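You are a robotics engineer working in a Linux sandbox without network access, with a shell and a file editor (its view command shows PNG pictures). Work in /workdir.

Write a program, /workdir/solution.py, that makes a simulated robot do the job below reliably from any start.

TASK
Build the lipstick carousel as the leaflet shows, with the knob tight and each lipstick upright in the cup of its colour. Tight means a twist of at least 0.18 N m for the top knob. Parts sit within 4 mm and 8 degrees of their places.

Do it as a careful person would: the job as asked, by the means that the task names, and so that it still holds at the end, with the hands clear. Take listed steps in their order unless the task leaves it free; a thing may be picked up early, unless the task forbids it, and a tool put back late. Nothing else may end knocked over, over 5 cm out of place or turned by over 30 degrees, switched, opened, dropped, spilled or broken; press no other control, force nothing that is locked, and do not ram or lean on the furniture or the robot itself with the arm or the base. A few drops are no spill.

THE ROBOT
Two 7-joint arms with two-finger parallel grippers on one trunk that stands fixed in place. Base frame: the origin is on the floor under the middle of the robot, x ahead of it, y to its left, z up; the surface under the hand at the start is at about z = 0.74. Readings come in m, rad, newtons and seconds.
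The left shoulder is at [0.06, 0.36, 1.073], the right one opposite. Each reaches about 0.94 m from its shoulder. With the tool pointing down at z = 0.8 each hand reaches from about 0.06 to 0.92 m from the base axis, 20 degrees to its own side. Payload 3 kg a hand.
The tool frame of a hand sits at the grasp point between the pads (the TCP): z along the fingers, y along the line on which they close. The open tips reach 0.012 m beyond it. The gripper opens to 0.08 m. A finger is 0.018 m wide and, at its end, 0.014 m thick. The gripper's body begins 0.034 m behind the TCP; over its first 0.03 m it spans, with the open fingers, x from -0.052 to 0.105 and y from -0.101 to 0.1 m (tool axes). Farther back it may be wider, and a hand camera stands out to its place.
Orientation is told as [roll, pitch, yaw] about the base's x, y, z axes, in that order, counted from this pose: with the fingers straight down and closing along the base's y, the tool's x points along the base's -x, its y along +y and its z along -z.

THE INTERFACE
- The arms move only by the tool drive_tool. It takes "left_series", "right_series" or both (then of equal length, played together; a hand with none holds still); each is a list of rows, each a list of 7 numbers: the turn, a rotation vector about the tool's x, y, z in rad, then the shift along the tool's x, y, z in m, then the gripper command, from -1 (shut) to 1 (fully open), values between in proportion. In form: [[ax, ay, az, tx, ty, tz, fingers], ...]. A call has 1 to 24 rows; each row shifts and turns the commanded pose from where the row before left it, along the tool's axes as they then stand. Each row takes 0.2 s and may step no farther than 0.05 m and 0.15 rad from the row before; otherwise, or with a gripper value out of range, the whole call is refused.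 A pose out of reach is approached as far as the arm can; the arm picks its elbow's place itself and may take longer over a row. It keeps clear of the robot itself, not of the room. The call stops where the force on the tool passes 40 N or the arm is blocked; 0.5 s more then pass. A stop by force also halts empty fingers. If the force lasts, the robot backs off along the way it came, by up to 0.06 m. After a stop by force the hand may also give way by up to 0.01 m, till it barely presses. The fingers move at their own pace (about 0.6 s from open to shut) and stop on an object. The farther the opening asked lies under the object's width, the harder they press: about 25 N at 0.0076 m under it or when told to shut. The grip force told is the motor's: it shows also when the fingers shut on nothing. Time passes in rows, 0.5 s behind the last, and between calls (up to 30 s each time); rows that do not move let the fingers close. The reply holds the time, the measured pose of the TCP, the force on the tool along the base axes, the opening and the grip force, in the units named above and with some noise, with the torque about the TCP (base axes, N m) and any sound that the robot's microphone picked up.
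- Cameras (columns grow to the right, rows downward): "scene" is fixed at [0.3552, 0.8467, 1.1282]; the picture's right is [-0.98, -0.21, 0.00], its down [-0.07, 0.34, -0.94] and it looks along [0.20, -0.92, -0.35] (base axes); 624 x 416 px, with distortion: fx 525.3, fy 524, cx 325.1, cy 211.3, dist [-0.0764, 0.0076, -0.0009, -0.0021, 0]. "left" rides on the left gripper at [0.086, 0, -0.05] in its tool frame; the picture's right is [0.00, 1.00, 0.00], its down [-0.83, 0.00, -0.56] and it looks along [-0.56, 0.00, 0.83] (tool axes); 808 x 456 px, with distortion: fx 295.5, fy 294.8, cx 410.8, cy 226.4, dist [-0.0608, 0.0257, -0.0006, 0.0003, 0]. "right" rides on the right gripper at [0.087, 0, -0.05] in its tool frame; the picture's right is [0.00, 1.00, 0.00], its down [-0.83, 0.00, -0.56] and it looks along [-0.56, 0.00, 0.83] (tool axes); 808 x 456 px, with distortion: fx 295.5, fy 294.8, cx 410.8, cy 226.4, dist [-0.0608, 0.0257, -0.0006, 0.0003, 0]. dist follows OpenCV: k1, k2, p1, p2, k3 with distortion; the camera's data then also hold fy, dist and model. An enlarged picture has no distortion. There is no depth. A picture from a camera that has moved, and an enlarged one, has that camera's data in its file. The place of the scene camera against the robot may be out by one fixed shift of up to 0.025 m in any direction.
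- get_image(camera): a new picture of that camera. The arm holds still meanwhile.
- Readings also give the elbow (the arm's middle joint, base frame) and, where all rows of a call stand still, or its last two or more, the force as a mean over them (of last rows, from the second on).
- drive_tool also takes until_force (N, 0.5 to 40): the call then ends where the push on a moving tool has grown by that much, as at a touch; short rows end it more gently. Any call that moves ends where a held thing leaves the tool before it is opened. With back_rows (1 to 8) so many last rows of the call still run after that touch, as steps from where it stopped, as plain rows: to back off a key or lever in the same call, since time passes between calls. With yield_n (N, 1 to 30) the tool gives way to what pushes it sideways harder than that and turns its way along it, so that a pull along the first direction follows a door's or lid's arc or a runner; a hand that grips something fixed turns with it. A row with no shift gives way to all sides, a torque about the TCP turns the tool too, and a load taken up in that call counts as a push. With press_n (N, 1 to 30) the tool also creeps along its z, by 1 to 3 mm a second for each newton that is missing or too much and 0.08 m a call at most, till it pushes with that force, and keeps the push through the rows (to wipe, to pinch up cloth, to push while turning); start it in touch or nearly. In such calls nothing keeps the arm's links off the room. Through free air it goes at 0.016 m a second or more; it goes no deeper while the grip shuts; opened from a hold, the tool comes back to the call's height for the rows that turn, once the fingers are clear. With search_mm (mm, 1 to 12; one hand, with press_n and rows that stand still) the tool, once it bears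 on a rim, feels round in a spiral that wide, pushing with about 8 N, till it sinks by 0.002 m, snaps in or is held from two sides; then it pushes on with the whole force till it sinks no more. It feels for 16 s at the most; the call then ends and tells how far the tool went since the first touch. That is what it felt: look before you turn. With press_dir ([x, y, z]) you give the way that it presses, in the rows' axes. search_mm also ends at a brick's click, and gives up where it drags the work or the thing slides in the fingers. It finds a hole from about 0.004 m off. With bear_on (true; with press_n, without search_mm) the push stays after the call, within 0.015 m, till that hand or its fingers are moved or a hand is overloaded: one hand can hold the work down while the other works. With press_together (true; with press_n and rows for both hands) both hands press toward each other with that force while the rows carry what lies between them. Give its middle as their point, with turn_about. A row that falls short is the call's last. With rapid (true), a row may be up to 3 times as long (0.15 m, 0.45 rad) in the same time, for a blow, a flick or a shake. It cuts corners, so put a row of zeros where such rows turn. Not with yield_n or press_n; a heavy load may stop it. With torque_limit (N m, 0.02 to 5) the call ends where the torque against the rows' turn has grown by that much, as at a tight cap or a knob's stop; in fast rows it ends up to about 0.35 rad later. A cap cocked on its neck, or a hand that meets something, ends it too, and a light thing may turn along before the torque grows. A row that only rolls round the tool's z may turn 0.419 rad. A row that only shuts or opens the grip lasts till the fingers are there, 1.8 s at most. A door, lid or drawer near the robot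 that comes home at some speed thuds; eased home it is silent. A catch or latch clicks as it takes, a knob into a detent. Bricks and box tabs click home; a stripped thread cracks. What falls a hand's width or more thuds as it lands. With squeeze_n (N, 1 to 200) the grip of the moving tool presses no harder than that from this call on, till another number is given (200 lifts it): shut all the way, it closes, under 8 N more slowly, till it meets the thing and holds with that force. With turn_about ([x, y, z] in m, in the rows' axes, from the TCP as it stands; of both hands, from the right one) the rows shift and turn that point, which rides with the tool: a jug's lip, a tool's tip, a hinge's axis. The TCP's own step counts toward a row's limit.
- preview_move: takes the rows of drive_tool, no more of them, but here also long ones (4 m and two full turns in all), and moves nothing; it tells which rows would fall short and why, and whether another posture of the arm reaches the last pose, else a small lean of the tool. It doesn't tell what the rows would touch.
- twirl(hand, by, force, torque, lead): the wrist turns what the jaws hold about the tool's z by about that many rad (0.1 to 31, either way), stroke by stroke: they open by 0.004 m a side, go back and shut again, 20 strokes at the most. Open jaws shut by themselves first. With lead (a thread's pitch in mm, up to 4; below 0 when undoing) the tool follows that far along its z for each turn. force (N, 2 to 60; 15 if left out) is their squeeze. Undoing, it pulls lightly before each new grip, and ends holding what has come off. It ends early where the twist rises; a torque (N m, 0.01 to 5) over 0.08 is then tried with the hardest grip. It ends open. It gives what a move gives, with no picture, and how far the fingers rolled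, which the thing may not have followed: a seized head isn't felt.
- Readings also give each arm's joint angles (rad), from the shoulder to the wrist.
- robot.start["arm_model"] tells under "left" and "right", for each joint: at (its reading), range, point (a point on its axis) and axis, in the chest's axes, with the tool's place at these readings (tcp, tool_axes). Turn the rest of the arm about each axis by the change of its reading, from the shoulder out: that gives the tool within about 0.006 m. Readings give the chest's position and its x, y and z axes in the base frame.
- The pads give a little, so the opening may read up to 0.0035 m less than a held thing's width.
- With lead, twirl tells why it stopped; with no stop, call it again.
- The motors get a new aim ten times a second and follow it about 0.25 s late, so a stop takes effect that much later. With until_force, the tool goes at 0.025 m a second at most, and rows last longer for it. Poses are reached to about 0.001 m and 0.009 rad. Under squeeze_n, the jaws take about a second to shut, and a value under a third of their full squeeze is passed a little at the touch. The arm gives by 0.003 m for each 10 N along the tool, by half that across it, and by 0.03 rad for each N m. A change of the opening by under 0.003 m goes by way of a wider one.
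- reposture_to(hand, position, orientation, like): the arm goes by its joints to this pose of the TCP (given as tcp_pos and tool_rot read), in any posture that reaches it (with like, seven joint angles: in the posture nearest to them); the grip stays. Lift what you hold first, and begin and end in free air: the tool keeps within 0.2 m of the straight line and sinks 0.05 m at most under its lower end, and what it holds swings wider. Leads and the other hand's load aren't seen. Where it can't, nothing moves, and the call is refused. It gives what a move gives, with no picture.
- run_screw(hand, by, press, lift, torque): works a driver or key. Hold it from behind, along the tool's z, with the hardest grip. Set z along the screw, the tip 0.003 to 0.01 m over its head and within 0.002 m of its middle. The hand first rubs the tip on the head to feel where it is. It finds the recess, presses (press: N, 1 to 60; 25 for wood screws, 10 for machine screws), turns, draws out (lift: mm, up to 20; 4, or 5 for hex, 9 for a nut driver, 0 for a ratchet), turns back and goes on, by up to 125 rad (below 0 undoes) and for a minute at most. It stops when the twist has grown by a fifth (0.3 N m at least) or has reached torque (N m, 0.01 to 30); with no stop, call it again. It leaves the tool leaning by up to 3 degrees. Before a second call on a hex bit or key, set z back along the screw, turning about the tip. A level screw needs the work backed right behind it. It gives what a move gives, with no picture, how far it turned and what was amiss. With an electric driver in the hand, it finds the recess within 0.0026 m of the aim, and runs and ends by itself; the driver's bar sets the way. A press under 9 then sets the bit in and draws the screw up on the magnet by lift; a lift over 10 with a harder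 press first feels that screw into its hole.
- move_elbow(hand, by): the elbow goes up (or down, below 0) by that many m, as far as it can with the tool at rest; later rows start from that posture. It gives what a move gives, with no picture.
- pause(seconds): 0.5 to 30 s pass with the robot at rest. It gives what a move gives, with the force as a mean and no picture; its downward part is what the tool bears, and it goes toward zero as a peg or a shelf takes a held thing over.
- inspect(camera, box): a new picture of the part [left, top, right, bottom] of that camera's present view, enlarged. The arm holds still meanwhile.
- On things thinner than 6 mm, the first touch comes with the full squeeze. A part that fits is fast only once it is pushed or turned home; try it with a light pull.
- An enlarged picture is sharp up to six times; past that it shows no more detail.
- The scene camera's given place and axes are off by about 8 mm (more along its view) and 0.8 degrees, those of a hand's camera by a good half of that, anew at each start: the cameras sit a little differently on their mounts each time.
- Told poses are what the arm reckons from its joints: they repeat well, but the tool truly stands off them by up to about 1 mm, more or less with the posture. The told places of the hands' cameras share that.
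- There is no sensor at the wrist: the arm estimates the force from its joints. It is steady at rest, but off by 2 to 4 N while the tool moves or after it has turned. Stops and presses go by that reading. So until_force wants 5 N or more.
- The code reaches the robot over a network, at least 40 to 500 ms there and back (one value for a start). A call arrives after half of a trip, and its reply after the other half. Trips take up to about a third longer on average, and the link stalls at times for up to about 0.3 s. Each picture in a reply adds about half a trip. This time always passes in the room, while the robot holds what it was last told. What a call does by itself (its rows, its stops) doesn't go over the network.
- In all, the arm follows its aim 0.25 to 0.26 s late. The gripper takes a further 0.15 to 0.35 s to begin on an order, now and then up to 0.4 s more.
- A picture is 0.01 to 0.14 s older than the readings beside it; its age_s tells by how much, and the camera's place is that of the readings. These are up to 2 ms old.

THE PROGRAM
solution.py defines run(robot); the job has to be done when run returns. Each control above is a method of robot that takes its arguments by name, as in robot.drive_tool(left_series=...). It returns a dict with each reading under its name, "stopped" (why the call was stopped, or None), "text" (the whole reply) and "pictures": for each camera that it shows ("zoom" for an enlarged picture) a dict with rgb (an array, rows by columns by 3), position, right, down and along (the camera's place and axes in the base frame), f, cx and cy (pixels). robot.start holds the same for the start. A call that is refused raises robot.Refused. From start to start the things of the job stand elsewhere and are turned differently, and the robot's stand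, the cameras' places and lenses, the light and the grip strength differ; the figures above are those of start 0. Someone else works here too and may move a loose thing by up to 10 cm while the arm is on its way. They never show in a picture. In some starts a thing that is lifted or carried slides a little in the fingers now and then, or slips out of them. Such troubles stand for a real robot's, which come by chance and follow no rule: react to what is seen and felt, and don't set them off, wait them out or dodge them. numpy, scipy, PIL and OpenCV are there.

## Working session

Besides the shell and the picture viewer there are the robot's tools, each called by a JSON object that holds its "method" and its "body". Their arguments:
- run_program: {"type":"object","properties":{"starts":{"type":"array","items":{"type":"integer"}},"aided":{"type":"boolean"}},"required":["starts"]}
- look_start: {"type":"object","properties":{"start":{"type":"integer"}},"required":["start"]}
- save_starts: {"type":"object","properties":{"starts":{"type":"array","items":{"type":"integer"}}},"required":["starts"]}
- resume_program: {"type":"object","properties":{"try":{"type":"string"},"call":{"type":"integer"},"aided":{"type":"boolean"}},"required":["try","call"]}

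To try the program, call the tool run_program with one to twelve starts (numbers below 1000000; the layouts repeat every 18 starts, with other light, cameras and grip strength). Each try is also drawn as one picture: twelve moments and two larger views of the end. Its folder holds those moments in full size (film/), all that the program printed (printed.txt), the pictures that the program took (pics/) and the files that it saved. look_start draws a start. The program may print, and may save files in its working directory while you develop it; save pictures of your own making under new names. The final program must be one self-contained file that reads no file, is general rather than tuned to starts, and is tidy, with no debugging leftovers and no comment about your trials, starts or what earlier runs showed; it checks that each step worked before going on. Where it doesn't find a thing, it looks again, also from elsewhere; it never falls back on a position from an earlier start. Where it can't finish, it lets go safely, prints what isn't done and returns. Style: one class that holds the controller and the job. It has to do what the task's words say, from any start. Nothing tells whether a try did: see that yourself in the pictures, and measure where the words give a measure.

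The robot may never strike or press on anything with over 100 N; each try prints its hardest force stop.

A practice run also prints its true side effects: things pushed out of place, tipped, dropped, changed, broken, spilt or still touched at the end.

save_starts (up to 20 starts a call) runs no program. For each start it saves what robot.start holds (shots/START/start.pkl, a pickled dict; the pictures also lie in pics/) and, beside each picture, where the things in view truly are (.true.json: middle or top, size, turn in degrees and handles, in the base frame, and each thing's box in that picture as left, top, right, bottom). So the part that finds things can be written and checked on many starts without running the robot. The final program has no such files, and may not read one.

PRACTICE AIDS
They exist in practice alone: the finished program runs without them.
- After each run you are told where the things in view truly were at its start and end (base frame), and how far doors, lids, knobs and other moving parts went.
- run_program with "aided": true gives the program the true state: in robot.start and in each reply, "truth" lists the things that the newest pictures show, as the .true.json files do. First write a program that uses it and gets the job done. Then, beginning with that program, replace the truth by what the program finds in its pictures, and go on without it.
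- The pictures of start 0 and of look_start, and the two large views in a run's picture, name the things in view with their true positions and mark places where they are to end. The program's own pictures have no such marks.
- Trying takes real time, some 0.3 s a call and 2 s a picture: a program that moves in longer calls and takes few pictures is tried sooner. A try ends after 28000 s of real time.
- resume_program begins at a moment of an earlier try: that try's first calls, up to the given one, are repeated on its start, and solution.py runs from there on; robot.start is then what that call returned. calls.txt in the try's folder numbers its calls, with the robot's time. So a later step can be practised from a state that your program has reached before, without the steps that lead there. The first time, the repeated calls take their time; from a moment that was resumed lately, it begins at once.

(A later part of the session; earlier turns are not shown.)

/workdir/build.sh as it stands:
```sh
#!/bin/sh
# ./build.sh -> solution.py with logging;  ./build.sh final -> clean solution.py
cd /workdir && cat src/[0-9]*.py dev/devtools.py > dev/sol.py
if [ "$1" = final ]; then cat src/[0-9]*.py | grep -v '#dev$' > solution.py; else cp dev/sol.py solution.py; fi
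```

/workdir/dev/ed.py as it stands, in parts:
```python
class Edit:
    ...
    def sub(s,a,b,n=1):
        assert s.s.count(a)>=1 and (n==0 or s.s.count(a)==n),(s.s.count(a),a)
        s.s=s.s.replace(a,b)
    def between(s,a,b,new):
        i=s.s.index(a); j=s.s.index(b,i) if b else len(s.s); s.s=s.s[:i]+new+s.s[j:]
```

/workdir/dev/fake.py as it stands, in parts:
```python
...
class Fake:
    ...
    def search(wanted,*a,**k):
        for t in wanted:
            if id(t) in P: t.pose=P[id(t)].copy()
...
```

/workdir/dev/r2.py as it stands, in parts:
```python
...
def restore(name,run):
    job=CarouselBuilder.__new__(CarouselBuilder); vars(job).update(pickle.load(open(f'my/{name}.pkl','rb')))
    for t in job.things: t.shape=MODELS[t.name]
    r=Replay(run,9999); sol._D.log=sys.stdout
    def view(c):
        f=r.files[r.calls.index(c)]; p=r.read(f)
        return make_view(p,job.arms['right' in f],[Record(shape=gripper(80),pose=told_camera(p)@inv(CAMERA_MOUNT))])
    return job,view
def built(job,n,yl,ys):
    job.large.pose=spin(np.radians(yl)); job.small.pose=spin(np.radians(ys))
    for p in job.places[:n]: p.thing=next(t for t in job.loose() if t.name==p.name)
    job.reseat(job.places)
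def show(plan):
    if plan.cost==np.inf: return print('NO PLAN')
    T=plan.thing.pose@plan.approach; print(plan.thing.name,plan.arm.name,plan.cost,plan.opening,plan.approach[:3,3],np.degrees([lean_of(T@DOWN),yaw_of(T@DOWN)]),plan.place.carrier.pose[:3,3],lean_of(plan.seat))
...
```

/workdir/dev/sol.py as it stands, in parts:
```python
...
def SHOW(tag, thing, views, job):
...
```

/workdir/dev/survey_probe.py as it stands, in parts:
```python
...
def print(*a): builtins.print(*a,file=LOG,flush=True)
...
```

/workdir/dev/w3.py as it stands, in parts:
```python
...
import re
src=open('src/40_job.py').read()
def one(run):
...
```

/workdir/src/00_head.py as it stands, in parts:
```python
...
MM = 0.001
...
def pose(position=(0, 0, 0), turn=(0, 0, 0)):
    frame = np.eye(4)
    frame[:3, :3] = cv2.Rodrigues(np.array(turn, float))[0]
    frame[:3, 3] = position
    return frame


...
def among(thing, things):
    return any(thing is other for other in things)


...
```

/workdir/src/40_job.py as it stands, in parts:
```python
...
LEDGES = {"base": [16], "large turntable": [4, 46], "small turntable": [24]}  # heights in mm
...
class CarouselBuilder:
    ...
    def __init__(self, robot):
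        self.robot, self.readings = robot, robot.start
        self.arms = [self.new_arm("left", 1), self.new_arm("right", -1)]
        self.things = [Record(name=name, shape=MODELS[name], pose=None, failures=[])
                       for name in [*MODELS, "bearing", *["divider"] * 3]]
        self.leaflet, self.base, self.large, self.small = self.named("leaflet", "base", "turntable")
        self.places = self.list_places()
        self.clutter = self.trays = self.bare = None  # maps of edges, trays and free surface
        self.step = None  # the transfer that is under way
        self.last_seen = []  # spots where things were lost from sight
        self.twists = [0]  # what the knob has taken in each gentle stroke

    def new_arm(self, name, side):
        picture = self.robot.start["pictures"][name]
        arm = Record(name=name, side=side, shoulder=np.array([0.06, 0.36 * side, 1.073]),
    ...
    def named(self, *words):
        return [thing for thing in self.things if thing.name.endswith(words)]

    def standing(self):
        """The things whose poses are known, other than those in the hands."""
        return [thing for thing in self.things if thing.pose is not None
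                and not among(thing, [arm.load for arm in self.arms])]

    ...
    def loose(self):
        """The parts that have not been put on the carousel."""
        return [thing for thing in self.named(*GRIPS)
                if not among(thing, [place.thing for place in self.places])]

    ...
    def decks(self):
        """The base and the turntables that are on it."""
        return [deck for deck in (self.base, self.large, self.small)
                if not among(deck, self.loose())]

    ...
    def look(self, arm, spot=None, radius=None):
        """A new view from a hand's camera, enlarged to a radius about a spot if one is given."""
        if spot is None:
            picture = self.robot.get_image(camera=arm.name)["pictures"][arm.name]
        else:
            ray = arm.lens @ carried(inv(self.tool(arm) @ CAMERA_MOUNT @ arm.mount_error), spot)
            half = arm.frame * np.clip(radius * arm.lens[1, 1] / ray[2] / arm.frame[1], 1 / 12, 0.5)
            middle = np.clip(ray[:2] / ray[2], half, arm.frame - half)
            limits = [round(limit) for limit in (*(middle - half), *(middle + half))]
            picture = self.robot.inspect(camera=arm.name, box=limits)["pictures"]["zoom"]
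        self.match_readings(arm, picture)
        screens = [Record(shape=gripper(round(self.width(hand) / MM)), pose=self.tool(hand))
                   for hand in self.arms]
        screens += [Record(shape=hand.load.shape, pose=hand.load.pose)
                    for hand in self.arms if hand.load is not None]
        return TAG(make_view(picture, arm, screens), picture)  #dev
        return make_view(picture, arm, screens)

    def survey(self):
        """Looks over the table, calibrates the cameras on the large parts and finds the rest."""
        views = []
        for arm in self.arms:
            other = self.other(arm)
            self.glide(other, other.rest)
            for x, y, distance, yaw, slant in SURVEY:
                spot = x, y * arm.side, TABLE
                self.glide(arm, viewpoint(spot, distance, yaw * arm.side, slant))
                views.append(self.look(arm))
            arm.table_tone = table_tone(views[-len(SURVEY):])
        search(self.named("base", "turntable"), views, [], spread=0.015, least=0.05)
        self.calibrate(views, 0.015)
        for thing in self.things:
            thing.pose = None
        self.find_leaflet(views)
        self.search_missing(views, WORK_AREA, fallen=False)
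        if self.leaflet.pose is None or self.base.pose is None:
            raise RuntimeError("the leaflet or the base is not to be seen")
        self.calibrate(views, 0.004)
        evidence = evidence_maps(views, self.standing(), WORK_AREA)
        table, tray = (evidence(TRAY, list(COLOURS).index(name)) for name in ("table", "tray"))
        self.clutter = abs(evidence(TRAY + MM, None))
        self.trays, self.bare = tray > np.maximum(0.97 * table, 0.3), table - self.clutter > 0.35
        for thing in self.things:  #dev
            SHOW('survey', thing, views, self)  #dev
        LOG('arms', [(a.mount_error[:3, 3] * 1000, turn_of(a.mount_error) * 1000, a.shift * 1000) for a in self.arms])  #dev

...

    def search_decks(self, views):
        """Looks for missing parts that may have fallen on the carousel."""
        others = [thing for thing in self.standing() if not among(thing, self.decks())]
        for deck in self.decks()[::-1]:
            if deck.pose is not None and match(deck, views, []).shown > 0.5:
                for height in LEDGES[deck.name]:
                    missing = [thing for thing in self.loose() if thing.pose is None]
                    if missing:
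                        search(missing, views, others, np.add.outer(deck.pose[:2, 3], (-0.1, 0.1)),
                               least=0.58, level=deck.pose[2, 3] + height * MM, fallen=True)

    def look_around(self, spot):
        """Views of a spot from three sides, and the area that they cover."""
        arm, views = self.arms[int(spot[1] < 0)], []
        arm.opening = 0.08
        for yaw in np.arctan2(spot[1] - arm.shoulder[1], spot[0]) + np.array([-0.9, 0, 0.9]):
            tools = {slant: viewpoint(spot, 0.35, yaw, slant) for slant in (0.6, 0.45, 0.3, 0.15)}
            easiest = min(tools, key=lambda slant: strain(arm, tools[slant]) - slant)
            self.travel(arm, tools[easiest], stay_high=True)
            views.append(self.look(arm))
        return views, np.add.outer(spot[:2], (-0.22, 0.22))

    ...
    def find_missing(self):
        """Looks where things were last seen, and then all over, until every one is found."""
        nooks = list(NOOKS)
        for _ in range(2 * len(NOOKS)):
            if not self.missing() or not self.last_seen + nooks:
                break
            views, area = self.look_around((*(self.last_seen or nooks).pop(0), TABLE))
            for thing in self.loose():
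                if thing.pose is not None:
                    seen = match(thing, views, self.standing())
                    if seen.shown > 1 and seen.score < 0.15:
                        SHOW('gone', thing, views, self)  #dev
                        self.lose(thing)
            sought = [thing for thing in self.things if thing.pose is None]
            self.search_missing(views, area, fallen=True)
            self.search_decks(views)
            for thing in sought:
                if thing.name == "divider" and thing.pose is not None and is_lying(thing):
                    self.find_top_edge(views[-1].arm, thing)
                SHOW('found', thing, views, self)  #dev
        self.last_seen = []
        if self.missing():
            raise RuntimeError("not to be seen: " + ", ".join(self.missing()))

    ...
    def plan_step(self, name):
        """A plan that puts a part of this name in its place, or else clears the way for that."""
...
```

View /workdir/my/a.png

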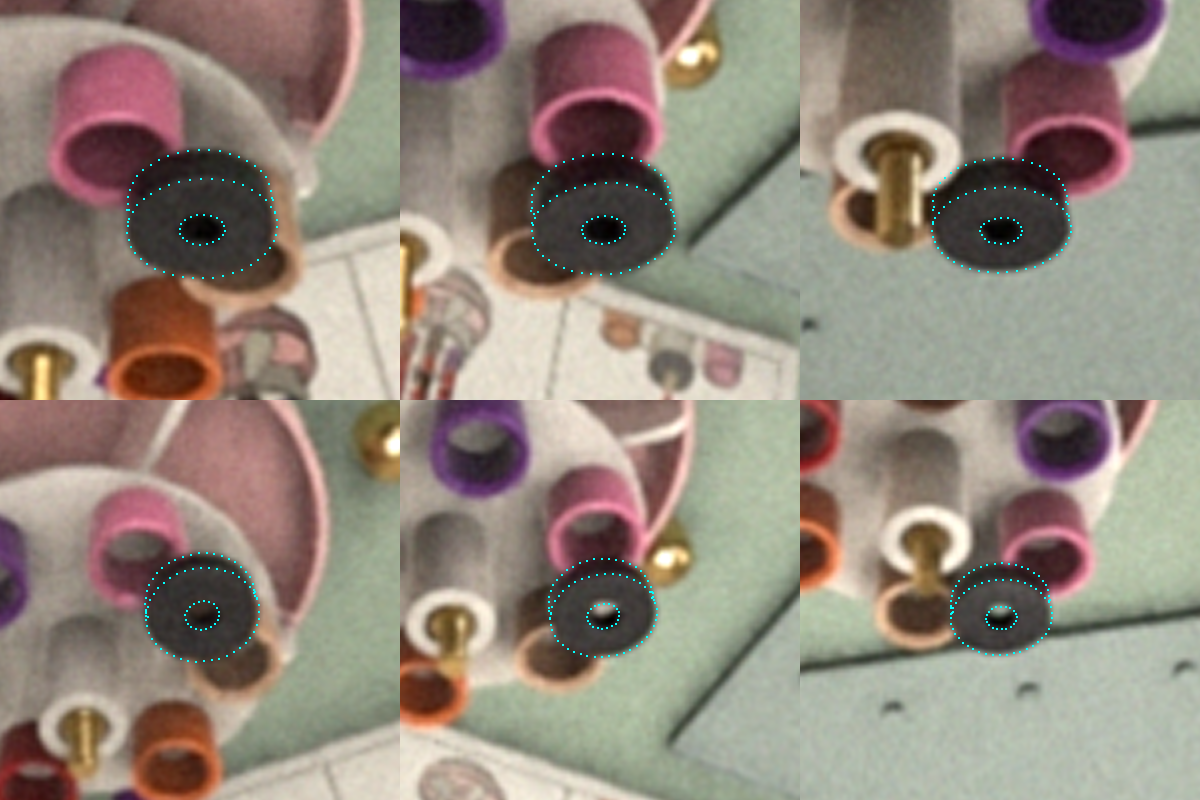

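```bash
cd /workdir/dev && cat > e.py <<'E'
from ed import Edit
with Edit('src/40_job.py') as e:
    e.between('''    def search_decks(self, views):''','''        arm, views = self.arms[int(spot[1] < 0)], []''','''    def search_decks(self):
        """Looks for missing parts that may have fallen on the carousel."""
        others = [thing for thing in self.standing() if not among(thing, self.decks())]
        views, area = self.look_around(self.decks()[-1].pose[:3, 3], 0.12)
        for deck in self.decks()[::-1]:
            for height in LEDGES[deck.name]:
                missing = [thing for thing in self.loose() if thing.pose is None]
                if missing:
                    search(missing, views, others, area, level=deck.pose[2, 3] + height * MM,
                           fallen=True)

    def look_around(self, spot, radius=None):
        """Views of a spot from three sides, and the area that they cover."""
''')
    e.sub('''            views.append(self.look(arm))
        return views, np.add.outer(spot[:2], (-0.22, 0.22))
''','''            views.append(self.look(arm, spot, radius))
        return views, np.add.outer(spot[:2], np.multiply((-1, 1), radius or 0.22))
''')
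    e.sub('''        if spot is None:
            picture''','''        if radius is None:
            picture''')
    e.sub('''            self.search_decks(views)
''','')
    e.sub('''        self.last_seen = []
        if self.missing():
''','''        self.last_seen = []
        if self.missing():
            self.search_decks()
        if self.missing():
''')
E
python e.py; cd ..; ./build.sh; cat my/o291.txt
cat > dev/r4.py <<'E'
from r2 import *
job,view=restore('j306','033_start306'); built(job,9,131,-45); w=job.named('washer')[0]
V=[view(c) for c in (243,245,247)]
job.look_around=lambda spot,radius:(V,np.add.outer(spot[:2],(-radius,radius)))
for t in job.loose():
    p,t.pose=t.pose,None; job.search_decks(); SHOW('deck',t,V,job)
    if t is not w: t.pose=p
show(job.plan_step('washer'))
E
(timeout 150 python dev/replay.py 033_start303 137 2>&1 | grep --line-buffered -E "==|swing|DIVERG|SETB|Error|line " | cut -c1-150 | head -14 > my/r303.txt &) ; timeout 60 python dev/r4.py; timeout 100 python dev/fake.py 15 | cut -c1-110| head -16; cat my/r303.txt
```

```text
0 deck washer [0.6260 -0.0132 0.8674]   0.64/0.73/0.82 0.58/0.70/0.83 0.63/0.71/0.78
0 deck knob MISSING
0 deck red lipstick MISSING
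0 deck orange lipstick MISSING
0 deck beige lipstick MISSING
0 deck pink lipstick MISSING
0 deck purple lipstick MISSING
0 deck brown lipstick MISSING
washer left 0.054761498577819846 0.0436 [0.    0.    0.013] [  0. -80.] [ 0.64  -0.055  0.74 ] 0.0
The carousel is built; the knob took a twist of 0.30 N m.
--- layout 15 t=616 pics=125 cpu=21
corner pink lipstick 2.33
corner bearing 2.488
corner beige lipstick 2.394
== bearing 40 left 4.7 0.0536 (0.5081 -0.8966) [  0.   0. -30.] 
== large turntable 70 left 3.5 0.044 (0.2892 0.7544) [  0.      0.    -97.516] 
== divider 99.6 right 2.3 0.018 (0.3213 -0.8865) [ 0.     0.    89.864] 
  swing 1.571 (1.571 -1.571)
== divider 132.5 right 2.3 0.018 (0.2852 -0.9024) [ 0.     0.    90.154] 
  swing 1.571 (1.571 0)
== divider 166.8 left 4.7 0.018 (0.6916 -0.4067) [  0.      0.    -90.342] 
  swing -0.4 (-1.571 0)
== divider 213.5 left 3.9 0.018 (0.6877 -0.354) [  6.      0.    -89.748] 
== sleeve 251.3 left 4.9 0.0376 (0.5546 0.6041) [  0.   0. -95.] 
== bearing 282.1 left 4.1 0.0536 (0.296 -0.8622) [  0.   0. -45.] 
```

```bash
cd /workdir; cat my/o291.txt; timeout 100 python dev/fake.py 0 7 | cut -c1-110| head -20; cat my/r303.txt; cat my/o291.txt; ps aux | grep replay | head -3
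```

```text
26 survey leaflet [0.8121 0.1301 0.7404] -2.0  0.94/0.94/3.75
26 survey sleeve [0.7917 0.4148 0.7402]   0.65/0.94/6.60
26 survey knob [0.8895 0.3893 0.7397]   0.79/0.89/2.73
The carousel is built; the knob took a twist of 0.30 N m.
--- layout 7 t=592 pics=125 cpu=22
== sleeve 229.9 left 5.7 0.0376 (0.5389 -0.722) [  0.   0. -10.] 
The carousel is built; the knob took a twist of 0.30 N m.
--- layout 0 t=628 pics=131 cpu=34
corner knob 6.098
corner washer 9.922
== washer 40 left 5.8 0.0436 (0.6641 -0.8066) [ 12.   0. -25.] (ASIDE [0.4950 0.3950 0.7400] 0)
The carousel is built; the knob took a twist of 0.30 N m.
--- layout 7 t=591 pics=125 cpu=21
== sleeve 230.1 left 4.8 0.0376 (0.5407 -0.721) [  0.   0. -10.] 
26 == bearing 39.6 left 4.3 0.0536 (0.2939 -1.031) [  0.   0. -35.] 
44 == large turntable 73.3 left 3.5 0.044 (0.2891 0.7616) [  0.      0.    -97.442] 
66 == divider 103.1 right 2.5 0.018 (0.247 2.357) [  0.      0.    -89.858] 
80   swing 1.571 (1.571 -1.571)
90 == divider 147.1 left 3.1 0.018 (0.671 -0.3917) [  6.     0.   -90.14] 
106   swing -1.522 (-1.522 0)
113 == divider 194.3 right 3.2 0.018 (0.2831 2.362) [  0.     0.   -90.13] 
126   swing 0.8 (-1.571 0)
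DIVERGED 132 right [ 0.226 -0.104  0.887] [ 0.243 -0.053  0.885]
133 SETBACK the divider is not seen in its place ((0.08 [0.3987 0.2839 1.0296]) (0.011 [0.2421 -0.0521 0.8852])) 231.6
133 SETBACK the right arm was stopped: it falls short of its pose ((0.08 [0.3989 0.2840 1.0296]) (0.011 [0.2592 -0.0014 0.9637])) 233.7
133 SETBACK the right arm was stopped: it falls short of its pose ((0.08 [0.3989 0.2840 1.0296]) (0.08 [ 0.002 -0.394  1.006])) 239.1
133 SETBACK the right arm was stopped: it falls short of its pose ((0.08 [0.3989 0.2840 1.0296]) (0.08 [ 0.002 -0.394  1.006])) 244.3
133 SETBACK the right arm was stopped: it falls short of its pose ((0.08 [0.3989 0.2840 1.0296]) (0.08 [ 0.002 -0.394  1.006])) 249.5
26 survey leaflet [0.8121 0.1301 0.7404] -2.0  0.94/0.94/3.75
26 survey sleeve [0.7917 0.4148 0.7402]   0.65/0.94/6.60
26 survey knob [0.8895 0.3893 0.7397]   0.79/0.89/2.73
agent     9777  0.0  0.0   4320  2632 ?        S    22:00   0:00 grep replay
```

```bash
cd /workdir && ./build.sh final && cp -r src dev/src_v9 && cp solution.py dev/final_v9.py && awk 'length>100' solution.py | wc -l && grep -n -E "LOG|SHOW|SNAP|TAG\(|RECORD|PEEK|MISALIGN|open\(|pickle|truth|^class " solution.py; python -c "import runpy; runpy.run_path('solution.py'); print('ok')"
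```

```text
0
952:class CarouselBuilder:
ok
```

{"method": "run_program", "body": {"starts": [321,309,307,324,308,311,314,315,319,322,323]}}

```text
start 321: the program ran to its end; ended at 936 s after 498 calls; force stops 1, the hardest at 40 N; side effects: none; picture: runs/034_start321/film.png
truly, at the start (base frame, m): carousel base middle [0.292, -0.098, 0.822], turned -106.0 degrees; divider middle [0.343, -0.38, 0.766], turned -90.0 degrees; divider middle [0.381, -0.38, 0.766], turned -90.0 degrees; divider middle [0.419, -0.38, 0.766], turned -90.0 degrees; divider middle [0.457, -0.38, 0.766], turned -90.0 degrees; new red lipstick middle [0.288, -0.398, 0.776], turned 72.0 degrees; new orange lipstick middle [0.524, -0.113, 0.776], turned 162.0 degrees; new beige lipstick middle [0.481, -0.135, 0.776], turned 107.0 degrees; new pink lipstick middle [0.436, -0.16, 0.776], turned 110.0 degrees; new purple lipstick middle [0.622, -0.409, 0.776], turned 154.0 degrees; new brown lipstick middle [0.281, -0.49, 0.776], turned 88.0 degrees; thrust bearing middle [0.297, 0.086, 0.744], turned 67.0 degrees; large pink turntable middle [0.422, 0.302, 0.768], turned -87.0 degrees; spacer sleeve middle [0.671, 0.194, 0.751], turned 177.0 degrees; thrust bearing middle [0.531, 0.015, 0.744], turned 136.0 degrees; small cream turntable middle [0.378, -0.49, 0.761], turned 6.0 degrees
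truly, at the end (base frame, m): carousel base middle [0.293, -0.098, 0.822], turned -106.0 degrees; divider middle [0.321, -0.134, 0.791], turned 127.0 degrees; divider middle [0.265, -0.059, 0.791], turned -53.0 degrees; divider middle [0.331, -0.069, 0.791], turned 37.0 degrees; divider middle [0.256, -0.124, 0.791], turned -143.0 degrees; new red lipstick middle [0.323, -0.066, 0.883], turned 109.0 degrees; new orange lipstick middle [0.281, -0.057, 0.883], turned -131.0 degrees; new beige lipstick middle [0.251, -0.088, 0.883], turned 48.0 degrees; new pink lipstick middle [0.264, -0.129, 0.883], turned 65.0 degrees; new purple lipstick middle [0.306, -0.138, 0.883], turned -119.0 degrees; new brown lipstick middle [0.336, -0.108, 0.883], turned 119.0 degrees; thrust bearing middle [0.294, -0.098, 0.762], turned 124.0 degrees; large pink turntable middle [0.293, -0.097, 0.789], turned -143.0 degrees; spacer sleeve middle [0.293, -0.098, 0.823], turned -153.0 degrees; thrust bearing middle [0.293, -0.097, 0.839], turned 56.0 degrees; small cream turntable middle [0.294, -0.098, 0.864], turned 47.0 degrees
Setback: the bearing does not sit in the fingers
The carousel is built; the knob took a twist of 0.28 N m.

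start 309: the program ran to its end; ended at 1132 s after 487 calls; force stops 1, the hardest at 40 N; side effects: none; picture: runs/034_start309/film.png
truly, at the start (base frame, m): carousel base middle [0.638, 0.095, 0.822], turned 114.0 degrees; divider middle [0.543, -0.23, 0.766], turned -90.0 degrees; divider middle [0.581, -0.23, 0.766], turned -90.0 degrees; divider middle [0.619, -0.23, 0.766], turned -90.0 degrees; divider middle [0.657, -0.23, 0.766], turned -90.0 degrees; new red lipstick middle [0.796, -0.152, 0.776], turned -96.0 degrees; new orange lipstick middle [0.464, -0.05, 0.776], turned 55.0 degrees; new beige lipstick middle [0.656, -0.318, 0.776], turned 126.0 degrees; new pink lipstick middle [0.488, 0.085, 0.776], turned -13.0 degrees; new purple lipstick middle [0.819, -0.344, 0.776], turned -144.0 degrees; new brown lipstick middle [0.779, -0.076, 0.776], turned -1.0 degrees; thrust bearing middle [0.483, 0.228, 0.744], turned 151.0 degrees; large pink turntable middle [0.603, 0.431, 0.768], turned -89.0 degrees; spacer sleeve middle [0.79, 0.414, 0.751], turned -88.0 degrees; thrust bearing middle [0.491, 0.147, 0.744], turned -100.0 degrees; small cream turntable middle [0.638, -0.11, 0.766], turned -112.0 degrees
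truly, at the end (base frame, m): carousel base middle [0.623, 0.118, 0.822], turned 109.0 degrees; divider middle [0.655, 0.085, 0.791], turned -46.0 degrees; divider middle [0.658, 0.15, 0.791], turned 43.0 degrees; divider middle [0.591, 0.152, 0.791], turned 134.0 degrees; divider middle [0.59, 0.086, 0.791], turned -137.0 degrees; new red lipstick middle [0.59, 0.092, 0.883], turned -103.0 degrees; new orange lipstick middle [0.629, 0.076, 0.883], turned 88.0 degrees; new beige lipstick middle [0.663, 0.102, 0.883], turned 84.0 degrees; new pink lipstick middle [0.657, 0.144, 0.883], turned -5.0 degrees; new purple lipstick middle [0.617, 0.161, 0.883], turned -71.0 degrees; new brown lipstick middle [0.583, 0.135, 0.883], turned -17.0 degrees; large pink turntable middle [0.623, 0.118, 0.789], turned -47.0 degrees; spacer sleeve middle [0.624, 0.118, 0.823], turned -117.0 degrees; small cream turntable middle [0.623, 0.118, 0.864], turned -142.0 degrees; black collar middle [0.623, 0.119, 0.891], turned -157.0 degrees; top knob middle [0.623, 0.118, 0.906], turned -107.0 degrees
Setback: the left arm was stopped: stopped in row 3 (left hand): the force on the tool passed its limit at 40 N (the readings are from after the stop); the commanded pose is now the measured one
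The carousel is built; the knob took a twist of 0.27 N m.

start 307: the program ran to its end; ended at 963 s after 512 calls; force stops 0; side effects: none; picture: runs/034_start307/film.png
truly, at the start (base frame, m): carousel base middle [0.493, 0.13, 0.822], turned -142.0 degrees; divider middle [0.493, -0.28, 0.766], turned -90.0 degrees; divider middle [0.531, -0.28, 0.766], turned -90.0 degrees; divider middle [0.569, -0.28, 0.766], turned -90.0 degrees; divider middle [0.607, -0.28, 0.766], turned -90.0 degrees; new red lipstick middle [0.515, -0.377, 0.776], turned 51.0 degrees; new orange lipstick middle [0.663, -0.395, 0.776], turned -129.0 degrees; new beige lipstick middle [0.711, 0.003, 0.776], turned 69.0 degrees; new pink lipstick middle [0.741, -0.211, 0.776], turned -180.0 degrees; new purple lipstick middle [0.723, -0.131, 0.776], turned 126.0 degrees; new brown lipstick middle [0.56, -0.056, 0.776], turned 52.0 degrees; thrust bearing middle [0.646, -0.011, 0.744], turned 68.0 degrees; large pink turntable middle [0.556, 0.39, 0.768], turned -90.0 degrees; spacer sleeve middle [0.556, -0.007, 0.751], turned -44.0 degrees; thrust bearing middle [0.826, 0.338, 0.744], turned 73.0 degrees; small cream turntable middle [0.533, -0.158, 0.766], turned -70.0 degrees
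truly, at the end (base frame, m): carousel base middle [0.493, 0.134, 0.822], turned -144.0 degrees; divider middle [0.527, 0.104, 0.791], turned -43.0 degrees; divider middle [0.525, 0.17, 0.791], turned 47.0 degrees; divider middle [0.458, 0.167, 0.791], turned 136.0 degrees; divider middle [0.462, 0.101, 0.791], turned -133.0 degrees; new red lipstick middle [0.523, 0.105, 0.883], turned 111.0 degrees; new orange lipstick middle [0.534, 0.146, 0.883], turned -129.0 degrees; new beige lipstick middle [0.504, 0.176, 0.883], turned 129.0 degrees; new pink lipstick middle [0.462, 0.164, 0.883], turned 111.0 degrees; new purple lipstick middle [0.452, 0.123, 0.883], turned 115.0 degrees; new brown lipstick middle [0.483, 0.093, 0.883], turned 22.0 degrees; large pink turntable middle [0.493, 0.135, 0.789], turned -43.0 degrees; spacer sleeve middle [0.493, 0.134, 0.823], turned -126.0 degrees; small cream turntable middle [0.493, 0.135, 0.864], turned -45.0 degrees; black collar middle [0.493, 0.134, 0.891], turned 151.0 degrees; top knob middle [0.493, 0.134, 0.906], turned 6.0 degrees
Setback: the small turntable does not sit in the fingers
Setback: the small turntable does not sit in the fingers
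The carousel is built; the knob took a twist of 0.31 N m.

start 324: the program ran to its end; ended at 921 s after 493 calls; force stops 0; side effects: none; picture: runs/034_start324/film.png
truly, at the start (base frame, m): carousel base middle [0.641, -0.056, 0.822], turned -89.0 degrees; divider middle [0.543, -0.38, 0.766], turned -90.0 degrees; divider middle [0.581, -0.38, 0.766], turned -90.0 degrees; divider middle [0.619, -0.38, 0.766], turned -90.0 degrees; divider middle [0.657, -0.38, 0.766], turned -90.0 degrees; new red lipstick middle [0.689, -0.237, 0.781], turned 163.0 degrees; new orange lipstick middle [0.658, -0.484, 0.776], turned -57.0 degrees; new beige lipstick middle [0.725, -0.48, 0.776], turned 178.0 degrees; new pink lipstick middle [0.481, -0.275, 0.776], turned 79.0 degrees; new purple lipstick middle [0.754, -0.086, 0.776], turned -95.0 degrees; new brown lipstick middle [0.572, -0.469, 0.776], turned -8.0 degrees; thrust bearing middle [0.505, 0.031, 0.744], turned 25.0 degrees; large pink turntable middle [0.621, 0.268, 0.768], turned -92.0 degrees; spacer sleeve middle [0.614, 0.397, 0.751], turned 169.0 degrees; thrust bearing middle [0.483, -0.101, 0.744], turned -105.0 degrees; small cream turntable middle [0.583, -0.258, 0.766], turned -70.0 degrees
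truly, at the end (base frame, m): carousel base middle [0.641, -0.056, 0.822], turned -87.0 degrees; divider middle [0.609, -0.088, 0.791], turned -136.0 degrees; divider middle [0.675, -0.025, 0.791], turned -136.0 degrees; divider middle [0.675, -0.091, 0.791], turned -46.0 degrees; divider middle [0.61, -0.023, 0.791], turned 134.0 degrees; new red lipstick middle [0.673, -0.085, 0.883], turned -144.0 degrees; new orange lipstick middle [0.682, -0.042, 0.883], turned -43.0 degrees; new beige lipstick middle [0.65, -0.014, 0.883], turned -113.0 degrees; new pink lipstick middle [0.609, -0.028, 0.883], turned 12.0 degrees; new purple lipstick middle [0.6, -0.07, 0.883], turned 168.0 degrees; new brown lipstick middle [0.633, -0.098, 0.883], turned 11.0 degrees; large pink turntable middle [0.642, -0.056, 0.789], turned 134.0 degrees; spacer sleeve middle [0.642, -0.056, 0.823], turned -179.0 degrees; small cream turntable middle [0.641, -0.056, 0.864], turned -42.0 degrees; black collar middle [0.641, -0.057, 0.891], turned -6.0 degrees; top knob middle [0.641, -0.056, 0.906], turned -168.0 degrees
Setback: the bearing is not where it was
The carousel is built; the knob took a twist of 0.53 N m.

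start 308: the program ran to its end; ended at 922 s after 488 calls; force stops 0; side effects: none; picture: runs/034_start308/film.png
truly, at the start (base frame, m): carousel base middle [0.468, 0.11, 0.822], turned 83.0 degrees; divider middle [0.393, -0.23, 0.766], turned -90.0 degrees; divider middle [0.431, -0.23, 0.766], turned -90.0 degrees; divider middle [0.469, -0.23, 0.766], turned -90.0 degrees; divider middle [0.507, -0.23, 0.766], turned -90.0 degrees; new red lipstick middle [0.32, -0.307, 0.776], turned 102.0 degrees; new orange lipstick middle [0.389, 0.24, 0.776], turned -22.0 degrees; new beige lipstick middle [0.542, -0.354, 0.776], turned -119.0 degrees; new pink lipstick middle [0.622, 0.012, 0.776], turned -98.0 degrees; new purple lipstick middle [0.617, 0.239, 0.776], turned 80.0 degrees; new brown lipstick middle [0.368, 0.035, 0.776], turned -108.0 degrees; thrust bearing middle [0.557, 0.254, 0.744], turned -99.0 degrees; large pink turntable middle [0.466, 0.428, 0.768], turned -92.0 degrees; spacer sleeve middle [0.327, 0.396, 0.751], turned -55.0 degrees; thrust bearing middle [0.364, 0.102, 0.744], turned 90.0 degrees; small cream turntable middle [0.468, -0.113, 0.766], turned -101.0 degrees
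truly, at the end (base frame, m): carousel base middle [0.469, 0.111, 0.822], turned 83.0 degrees; divider middle [0.435, 0.081, 0.791], turned -138.0 degrees; divider middle [0.501, 0.076, 0.791], turned -48.0 degrees; divider middle [0.439, 0.145, 0.791], turned 132.0 degrees; divider middle [0.503, 0.142, 0.791], turned 42.0 degrees; new red lipstick middle [0.439, 0.079, 0.883], turned 107.0 degrees; new orange lipstick middle [0.48, 0.069, 0.883], turned -7.0 degrees; new beige lipstick middle [0.51, 0.1, 0.883], turned -148.0 degrees; new pink lipstick middle [0.499, 0.141, 0.883], turned -63.0 degrees; new purple lipstick middle [0.458, 0.151, 0.883], turned 51.0 degrees; new brown lipstick middle [0.427, 0.122, 0.883], turned -113.0 degrees; large pink turntable middle [0.469, 0.111, 0.789], turned 132.0 degrees; spacer sleeve middle [0.469, 0.111, 0.823], turned -100.0 degrees; small cream turntable middle [0.469, 0.111, 0.864], turned -134.0 degrees; black collar middle [0.47, 0.111, 0.891], turned -21.0 degrees; top knob middle [0.469, 0.111, 0.906], turned 51.0 degrees
The carousel is built; the knob took a twist of 0.37 N m.

start 311: the program ran to its end; ended at 973 s after 509 calls; force stops 0; side effects: none; picture: runs/034_start311/film.png
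truly, at the start (base frame, m): carousel base middle [0.661, 0.035, 0.822], turned -86.0 degrees; divider middle [0.55, -0.267, 0.766], turned -101.0 degrees; divider middle [0.587, -0.274, 0.766], turned -101.0 degrees; divider middle [0.624, -0.282, 0.766], turned -101.0 degrees; divider middle [0.662, -0.289, 0.766], turned -101.0 degrees; new red lipstick middle [0.709, 0.165, 0.776], turned 37.0 degrees; new orange lipstick middle [0.485, -0.231, 0.776], turned -96.0 degrees; new beige lipstick middle [0.537, 0.015, 0.776], turned -171.0 degrees; new pink lipstick middle [0.575, -0.393, 0.776], turned -177.0 degrees; new purple lipstick middle [0.47, -0.162, 0.776], turned 48.0 degrees; new brown lipstick middle [0.479, -0.007, 0.776], turned 97.0 degrees; thrust bearing middle [0.505, 0.07, 0.744], turned 153.0 degrees; large pink turntable middle [0.605, 0.382, 0.768], turned -90.0 degrees; spacer sleeve middle [0.925, 0.333, 0.751], turned -156.0 degrees; thrust bearing middle [0.633, 0.177, 0.744], turned 5.0 degrees; small cream turntable middle [0.612, -0.155, 0.766], turned -81.0 degrees
truly, at the end (base frame, m): carousel base middle [0.662, 0.037, 0.822], turned -83.0 degrees; divider middle [0.697, 0.009, 0.791], turned -39.0 degrees; divider middle [0.624, 0.067, 0.791], turned 141.0 degrees; divider middle [0.632, 0.002, 0.791], turned -129.0 degrees; divider middle [0.691, 0.075, 0.791], turned 51.0 degrees; new red lipstick middle [0.633, 0.004, 0.883], turned 5.0 degrees; new orange lipstick middle [0.676, -0.003, 0.883], turned -23.0 degrees; new beige lipstick middle [0.704, 0.029, 0.883], turned -167.0 degrees; new pink lipstick middle [0.689, 0.07, 0.883], turned -144.0 degrees; new purple lipstick middle [0.648, 0.078, 0.883], turned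 112.0 degrees; new brown lipstick middle [0.619, 0.045, 0.883], turned 56.0 degrees; large pink turntable middle [0.662, 0.037, 0.789], turned -39.0 degrees; spacer sleeve middle [0.661, 0.037, 0.823], turned -18.0 degrees; small cream turntable middle [0.662, 0.037, 0.864], turned -131.0 degrees; black collar middle [0.662, 0.037, 0.891], turned -72.0 degrees; top knob middle [0.662, 0.037, 0.906], turned 167.0 degrees
Setback: the knob is not seen in the fingers
The carousel is built; the knob took a twist of 0.38 N m.

start 314: the program ran to its end; ended at 913 s after 458 calls; force stops 0; side effects: none; picture: runs/034_start314/film.png
truly, at the start (base frame, m): carousel base middle [0.586, -0.082, 0.822], turned 87.0 degrees; divider middle [0.443, -0.43, 0.766], turned -90.0 degrees; divider middle [0.481, -0.43, 0.766], turned -90.0 degrees; divider middle [0.519, -0.43, 0.766], turned -90.0 degrees; divider middle [0.557, -0.43, 0.766], turned -90.0 degrees; new red lipstick middle [0.386, -0.452, 0.776], turned -134.0 degrees; new orange lipstick middle [0.402, -0.541, 0.776], turned 155.0 degrees; new beige lipstick middle [0.673, -0.277, 0.776], turned 90.0 degrees; new pink lipstick middle [0.553, -0.512, 0.776], turned -147.0 degrees; new purple lipstick middle [0.362, -0.311, 0.776], turned 26.0 degrees; new brown lipstick middle [0.406, -0.124, 0.776], turned 154.0 degrees; thrust bearing middle [0.392, -0.068, 0.744], turned -114.0 degrees; large pink turntable middle [0.493, 0.281, 0.768], turned -98.0 degrees; spacer sleeve middle [0.482, -0.155, 0.751], turned -25.0 degrees; thrust bearing middle [0.758, 0.177, 0.744], turned 140.0 degrees; small cream turntable middle [0.483, -0.308, 0.766], turned -70.0 degrees
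truly, at the end (base frame, m): carousel base middle [0.587, -0.082, 0.822], turned 88.0 degrees; divider middle [0.551, -0.052, 0.791], turned -41.0 degrees; divider middle [0.617, -0.048, 0.791], turned -131.0 degrees; divider middle [0.621, -0.113, 0.791], turned -41.0 degrees; divider middle [0.556, -0.118, 0.791], turned -132.0 degrees; new red lipstick middle [0.617, -0.112, 0.883], turned -58.0 degrees; new orange lipstick middle [0.627, -0.07, 0.883], turned -174.0 degrees; new beige lipstick middle [0.596, -0.04, 0.883], turned 151.0 degrees; new pink lipstick middle [0.555, -0.053, 0.883], turned 169.0 degrees; new purple lipstick middle [0.545, -0.095, 0.883], turned 52.0 degrees; new brown lipstick middle [0.576, -0.124, 0.883], turned 120.0 degrees; thrust bearing middle [0.587, -0.083, 0.839], turned -139.0 degrees; large pink turntable middle [0.586, -0.083, 0.789], turned -41.0 degrees; spacer sleeve middle [0.587, -0.082, 0.823], turned -161.0 degrees; thrust bearing middle [0.586, -0.083, 0.762], turned 124.0 degrees; small cream turntable middle [0.586, -0.083, 0.864], turned -44.0 degrees
The carousel is built; the knob took a twist of 0.38 N m.

start 315: the program ran to its end; ended at 926 s after 456 calls; force stops 0; side effects: none; picture: runs/034_start315/film.png
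truly, at the start (base frame, m): carousel base middle [0.569, -0.022, 0.822], turned 163.0 degrees; divider middle [0.599, -0.407, 0.766], turned -90.0 degrees; divider middle [0.637, -0.406, 0.766], turned -90.0 degrees; divider middle [0.675, -0.406, 0.766], turned -90.0 degrees; divider middle [0.713, -0.406, 0.766], turned -90.0 degrees; new red lipstick middle [0.821, -0.144, 0.776], turned 168.0 degrees; new orange lipstick middle [0.59, -0.13, 0.776], turned -174.0 degrees; new beige lipstick middle [0.533, -0.374, 0.776], turned 133.0 degrees; new pink lipstick middle [0.699, -0.111, 0.776], turned -3.0 degrees; new purple lipstick middle [0.755, -0.098, 0.776], turned 107.0 degrees; new brown lipstick middle [0.689, -0.04, 0.776], turned 75.0 degrees; thrust bearing middle [0.69, 0.061, 0.744], turned -28.0 degrees; large pink turntable middle [0.656, 0.29, 0.768], turned -91.0 degrees; spacer sleeve middle [0.558, 0.086, 0.751], turned 94.0 degrees; thrust bearing middle [0.791, -0.031, 0.744], turned -67.0 degrees; small cream turntable middle [0.638, -0.284, 0.766], turned -70.0 degrees
truly, at the end (base frame, m): carousel base middle [0.571, -0.021, 0.822], turned 164.0 degrees; divider middle [0.602, -0.057, 0.791], turned -49.0 degrees; divider middle [0.54, 0.014, 0.791], turned 131.0 degrees; divider middle [0.605, 0.009, 0.791], turned 42.0 degrees; divider middle [0.536, -0.051, 0.791], turned -139.0 degrees; new red lipstick middle [0.602, -0.05, 0.883], turned -115.0 degrees; new orange lipstick middle [0.613, -0.008, 0.883], turned 172.0 degrees; new beige lipstick middle [0.581, 0.021, 0.883], turned -171.0 degrees; new pink lipstick middle [0.54, 0.008, 0.883], turned -117.0 degrees; new purple lipstick middle [0.53, -0.034, 0.883], turned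 89.0 degrees; new brown lipstick middle [0.561, -0.063, 0.883], turned -34.0 degrees; thrust bearing middle [0.571, -0.021, 0.762], turned -2.0 degrees; large pink turntable middle [0.571, -0.021, 0.789], turned 131.0 degrees; spacer sleeve middle [0.57, -0.021, 0.823], turned 126.0 degrees; small cream turntable middle [0.571, -0.021, 0.864], turned -43.0 degrees; black collar middle [0.571, -0.022, 0.891], turned -158.0 degrees
The carousel is built; the knob took a twist of 0.59 N m.

start 319: the program ran to its end; ended at 912 s after 471 calls; force stops 0; side effects: none; picture: runs/034_start319/film.png
truly, at the start (base frame, m): carousel base middle [0.672, 0.044, 0.822], turned -83.0 degrees; divider middle [0.543, -0.28, 0.766], turned -90.0 degrees; divider middle [0.581, -0.28, 0.766], turned -90.0 degrees; divider middle [0.619, -0.28, 0.766], turned -90.0 degrees; divider middle [0.657, -0.28, 0.766], turned -90.0 degrees; new red lipstick middle [0.738, -0.405, 0.776], turned 117.0 degrees; new orange lipstick middle [0.513, 0.158, 0.776], turned 23.0 degrees; new beige lipstick middle [0.771, -0.055, 0.776], turned -136.0 degrees; new pink lipstick middle [0.66, -0.414, 0.776], turned -99.0 degrees; new purple lipstick middle [0.682, -0.168, 0.781], turned 45.0 degrees; new brown lipstick middle [0.542, -0.041, 0.776], turned -121.0 degrees; thrust bearing middle [0.802, 0.522, 0.744], turned -45.0 degrees; large pink turntable middle [0.615, 0.375, 0.768], turned -90.0 degrees; spacer sleeve middle [0.751, 0.205, 0.751], turned -110.0 degrees; thrust bearing middle [0.523, 0.077, 0.744], turned 35.0 degrees; small cream turntable middle [0.583, -0.158, 0.766], turned -70.0 degrees
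truly, at the end (base frame, m): carousel base middle [0.675, 0.044, 0.822], turned -86.0 degrees; divider middle [0.713, 0.074, 0.791], turned 40.0 degrees; divider middle [0.646, 0.08, 0.791], turned 130.0 degrees; divider middle [0.639, 0.013, 0.791], turned -141.0 degrees; divider middle [0.706, 0.007, 0.791], turned -50.0 degrees; new red lipstick middle [0.642, 0.015, 0.883], turned 130.0 degrees; new orange lipstick middle [0.684, 0.002, 0.883], turned 40.0 degrees; new beige lipstick middle [0.716, 0.031, 0.883], turned -119.0 degrees; new pink lipstick middle [0.707, 0.074, 0.883], turned -77.0 degrees; new purple lipstick middle [0.666, 0.086, 0.883], turned 107.0 degrees; new brown lipstick middle [0.634, 0.057, 0.883], turned -164.0 degrees; large pink turntable middle [0.676, 0.044, 0.789], turned 130.0 degrees; spacer sleeve middle [0.675, 0.044, 0.823], turned -117.0 degrees; small cream turntable middle [0.675, 0.044, 0.864], turned -138.0 degrees; black collar middle [0.675, 0.045, 0.891], turned -13.0 degrees; top knob middle [0.675, 0.044, 0.906], turned -136.0 degrees
Setback: the fingers do not get down beside the washer
The carousel is built; the knob took a twist of 0.59 N m.

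start 322: the program ran to its end; ended at 1535 s after 708 calls; force stops 0; side effects: none; picture: runs/034_start322/film.png
truly, at the start (base frame, m): carousel base middle [0.595, 0.022, 0.822], turned 36.0 degrees; divider middle [0.443, -0.33, 0.766], turned -90.0 degrees; divider middle [0.481, -0.33, 0.766], turned -90.0 degrees; divider middle [0.519, -0.33, 0.766], turned -90.0 degrees; divider middle [0.557, -0.33, 0.766], turned -90.0 degrees; new red lipstick middle [0.488, -0.188, 0.781], turned 145.0 degrees; new orange lipstick middle [0.491, -0.268, 0.781], turned 73.0 degrees; new beige lipstick middle [0.699, -0.445, 0.776], turned -6.0 degrees; new pink lipstick middle [0.374, -0.24, 0.776], turned -91.0 degrees; new purple lipstick middle [0.374, -0.331, 0.776], turned -89.0 degrees; new brown lipstick middle [0.586, -0.154, 0.781], turned -17.0 degrees; thrust bearing middle [0.44, 0.018, 0.744], turned -60.0 degrees; large pink turntable middle [0.505, 0.33, 0.768], turned -90.0 degrees; spacer sleeve middle [0.638, 0.272, 0.756], turned -120.0 degrees; thrust bearing middle [0.456, 0.149, 0.744], turned 35.0 degrees; small cream turntable middle [0.553, -0.477, 0.761], turned 170.0 degrees
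truly, at the end (base frame, m): carousel base middle [0.597, 0.023, 0.822], turned 35.0 degrees; divider middle [0.568, 0.059, 0.791], turned 130.0 degrees; divider middle [0.628, -0.011, 0.791], turned -49.0 degrees; divider middle [0.633, 0.054, 0.791], turned 40.0 degrees; divider middle [0.563, -0.007, 0.791], turned -140.0 degrees; new red lipstick middle [0.567, -0.005, 0.883], turned 133.0 degrees; new orange lipstick middle [0.607, -0.017, 0.883], turned 143.0 degrees; new beige lipstick middle [0.639, 0.012, 0.883], turned -32.0 degrees; new pink lipstick middle [0.629, 0.054, 0.883], turned -93.0 degrees; new purple lipstick middle [0.587, 0.066, 0.883], turned -16.0 degrees; new brown lipstick middle [0.556, 0.036, 0.883], turned -43.0 degrees; large pink turntable middle [0.598, 0.024, 0.789], turned -140.0 degrees; spacer sleeve middle [0.598, 0.024, 0.823], turned -147.0 degrees; small cream turntable middle [0.598, 0.024, 0.864], turned -137.0 degrees; black collar middle [0.597, 0.024, 0.891], turned -25.0 degrees; top knob middle [0.597, 0.023, 0.906], turned 4.0 degrees
Setback: the bearing is not where it was
Setback: the divider is not seen in its place
Setback: the divider does not go into its place
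Setback: the divider does not sit in the fingers
Setback: the divider does not sit in the fingers
The carousel is built; the knob took a twist of 0.35 N m.

start 323: the program ran to its end; ended at 1205 s after 491 calls; force stops 0; side effects: none; picture: runs/034_start323/film.png
truly, at the start (base frame, m): carousel base middle [0.664, 0.022, 0.822], turned 177.0 degrees; divider middle [0.489, -0.285, 0.766], turned -88.0 degrees; divider middle [0.527, -0.284, 0.766], turned -88.0 degrees; divider middle [0.565, -0.282, 0.766], turned -88.0 degrees; divider middle [0.603, -0.281, 0.766], turned -88.0 degrees; new red lipstick middle [0.56, 0.087, 0.776], turned -168.0 degrees; new orange lipstick middle [0.569, -0.426, 0.776], turned 144.0 degrees; new beige lipstick middle [0.754, -0.253, 0.776], turned -37.0 degrees; new pink lipstick middle [0.426, 0.062, 0.776], turned -16.0 degrees; new purple lipstick middle [0.541, 0.146, 0.776], turned -162.0 degrees; new brown lipstick middle [0.426, -0.195, 0.776], turned -17.0 degrees; thrust bearing middle [0.482, 0.071, 0.744], turned -32.0 degrees; large pink turntable middle [0.516, 0.425, 0.768], turned -89.0 degrees; spacer sleeve middle [0.501, 0.007, 0.751], turned 75.0 degrees; thrust bearing middle [0.698, 0.19, 0.744], turned -134.0 degrees; small cream turntable middle [0.582, -0.161, 0.766], turned -86.0 degrees
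truly, at the end (base frame, m): carousel base middle [0.674, 0.022, 0.822], turned 162.0 degrees; divider middle [0.699, -0.017, 0.791], turned -57.0 degrees; divider middle [0.648, 0.062, 0.791], turned 122.0 degrees; divider middle [0.714, 0.047, 0.791], turned 32.0 degrees; divider middle [0.635, -0.003, 0.791], turned -147.0 degrees; new red lipstick middle [0.636, 0.001, 0.883], turned -103.0 degrees; new orange lipstick middle [0.673, -0.02, 0.883], turned -146.0 degrees; new beige lipstick middle [0.71, 0.002, 0.883], turned -42.0 degrees; new pink lipstick middle [0.711, 0.044, 0.883], turned -56.0 degrees; new purple lipstick middle [0.673, 0.066, 0.883], turned -154.0 degrees; new brown lipstick middle [0.636, 0.045, 0.883], turned -50.0 degrees; large pink turntable middle [0.674, 0.022, 0.789], turned -58.0 degrees; spacer sleeve middle [0.673, 0.022, 0.823], turned -45.0 degrees; small cream turntable middle [0.673, 0.023, 0.864], turned -150.0 degrees; black collar middle [0.673, 0.023, 0.891], turned -173.0 degrees; top knob middle [0.674, 0.022, 0.906], turned -2.0 degrees
The carousel is built; the knob took a twist of 0.26 N m.
```

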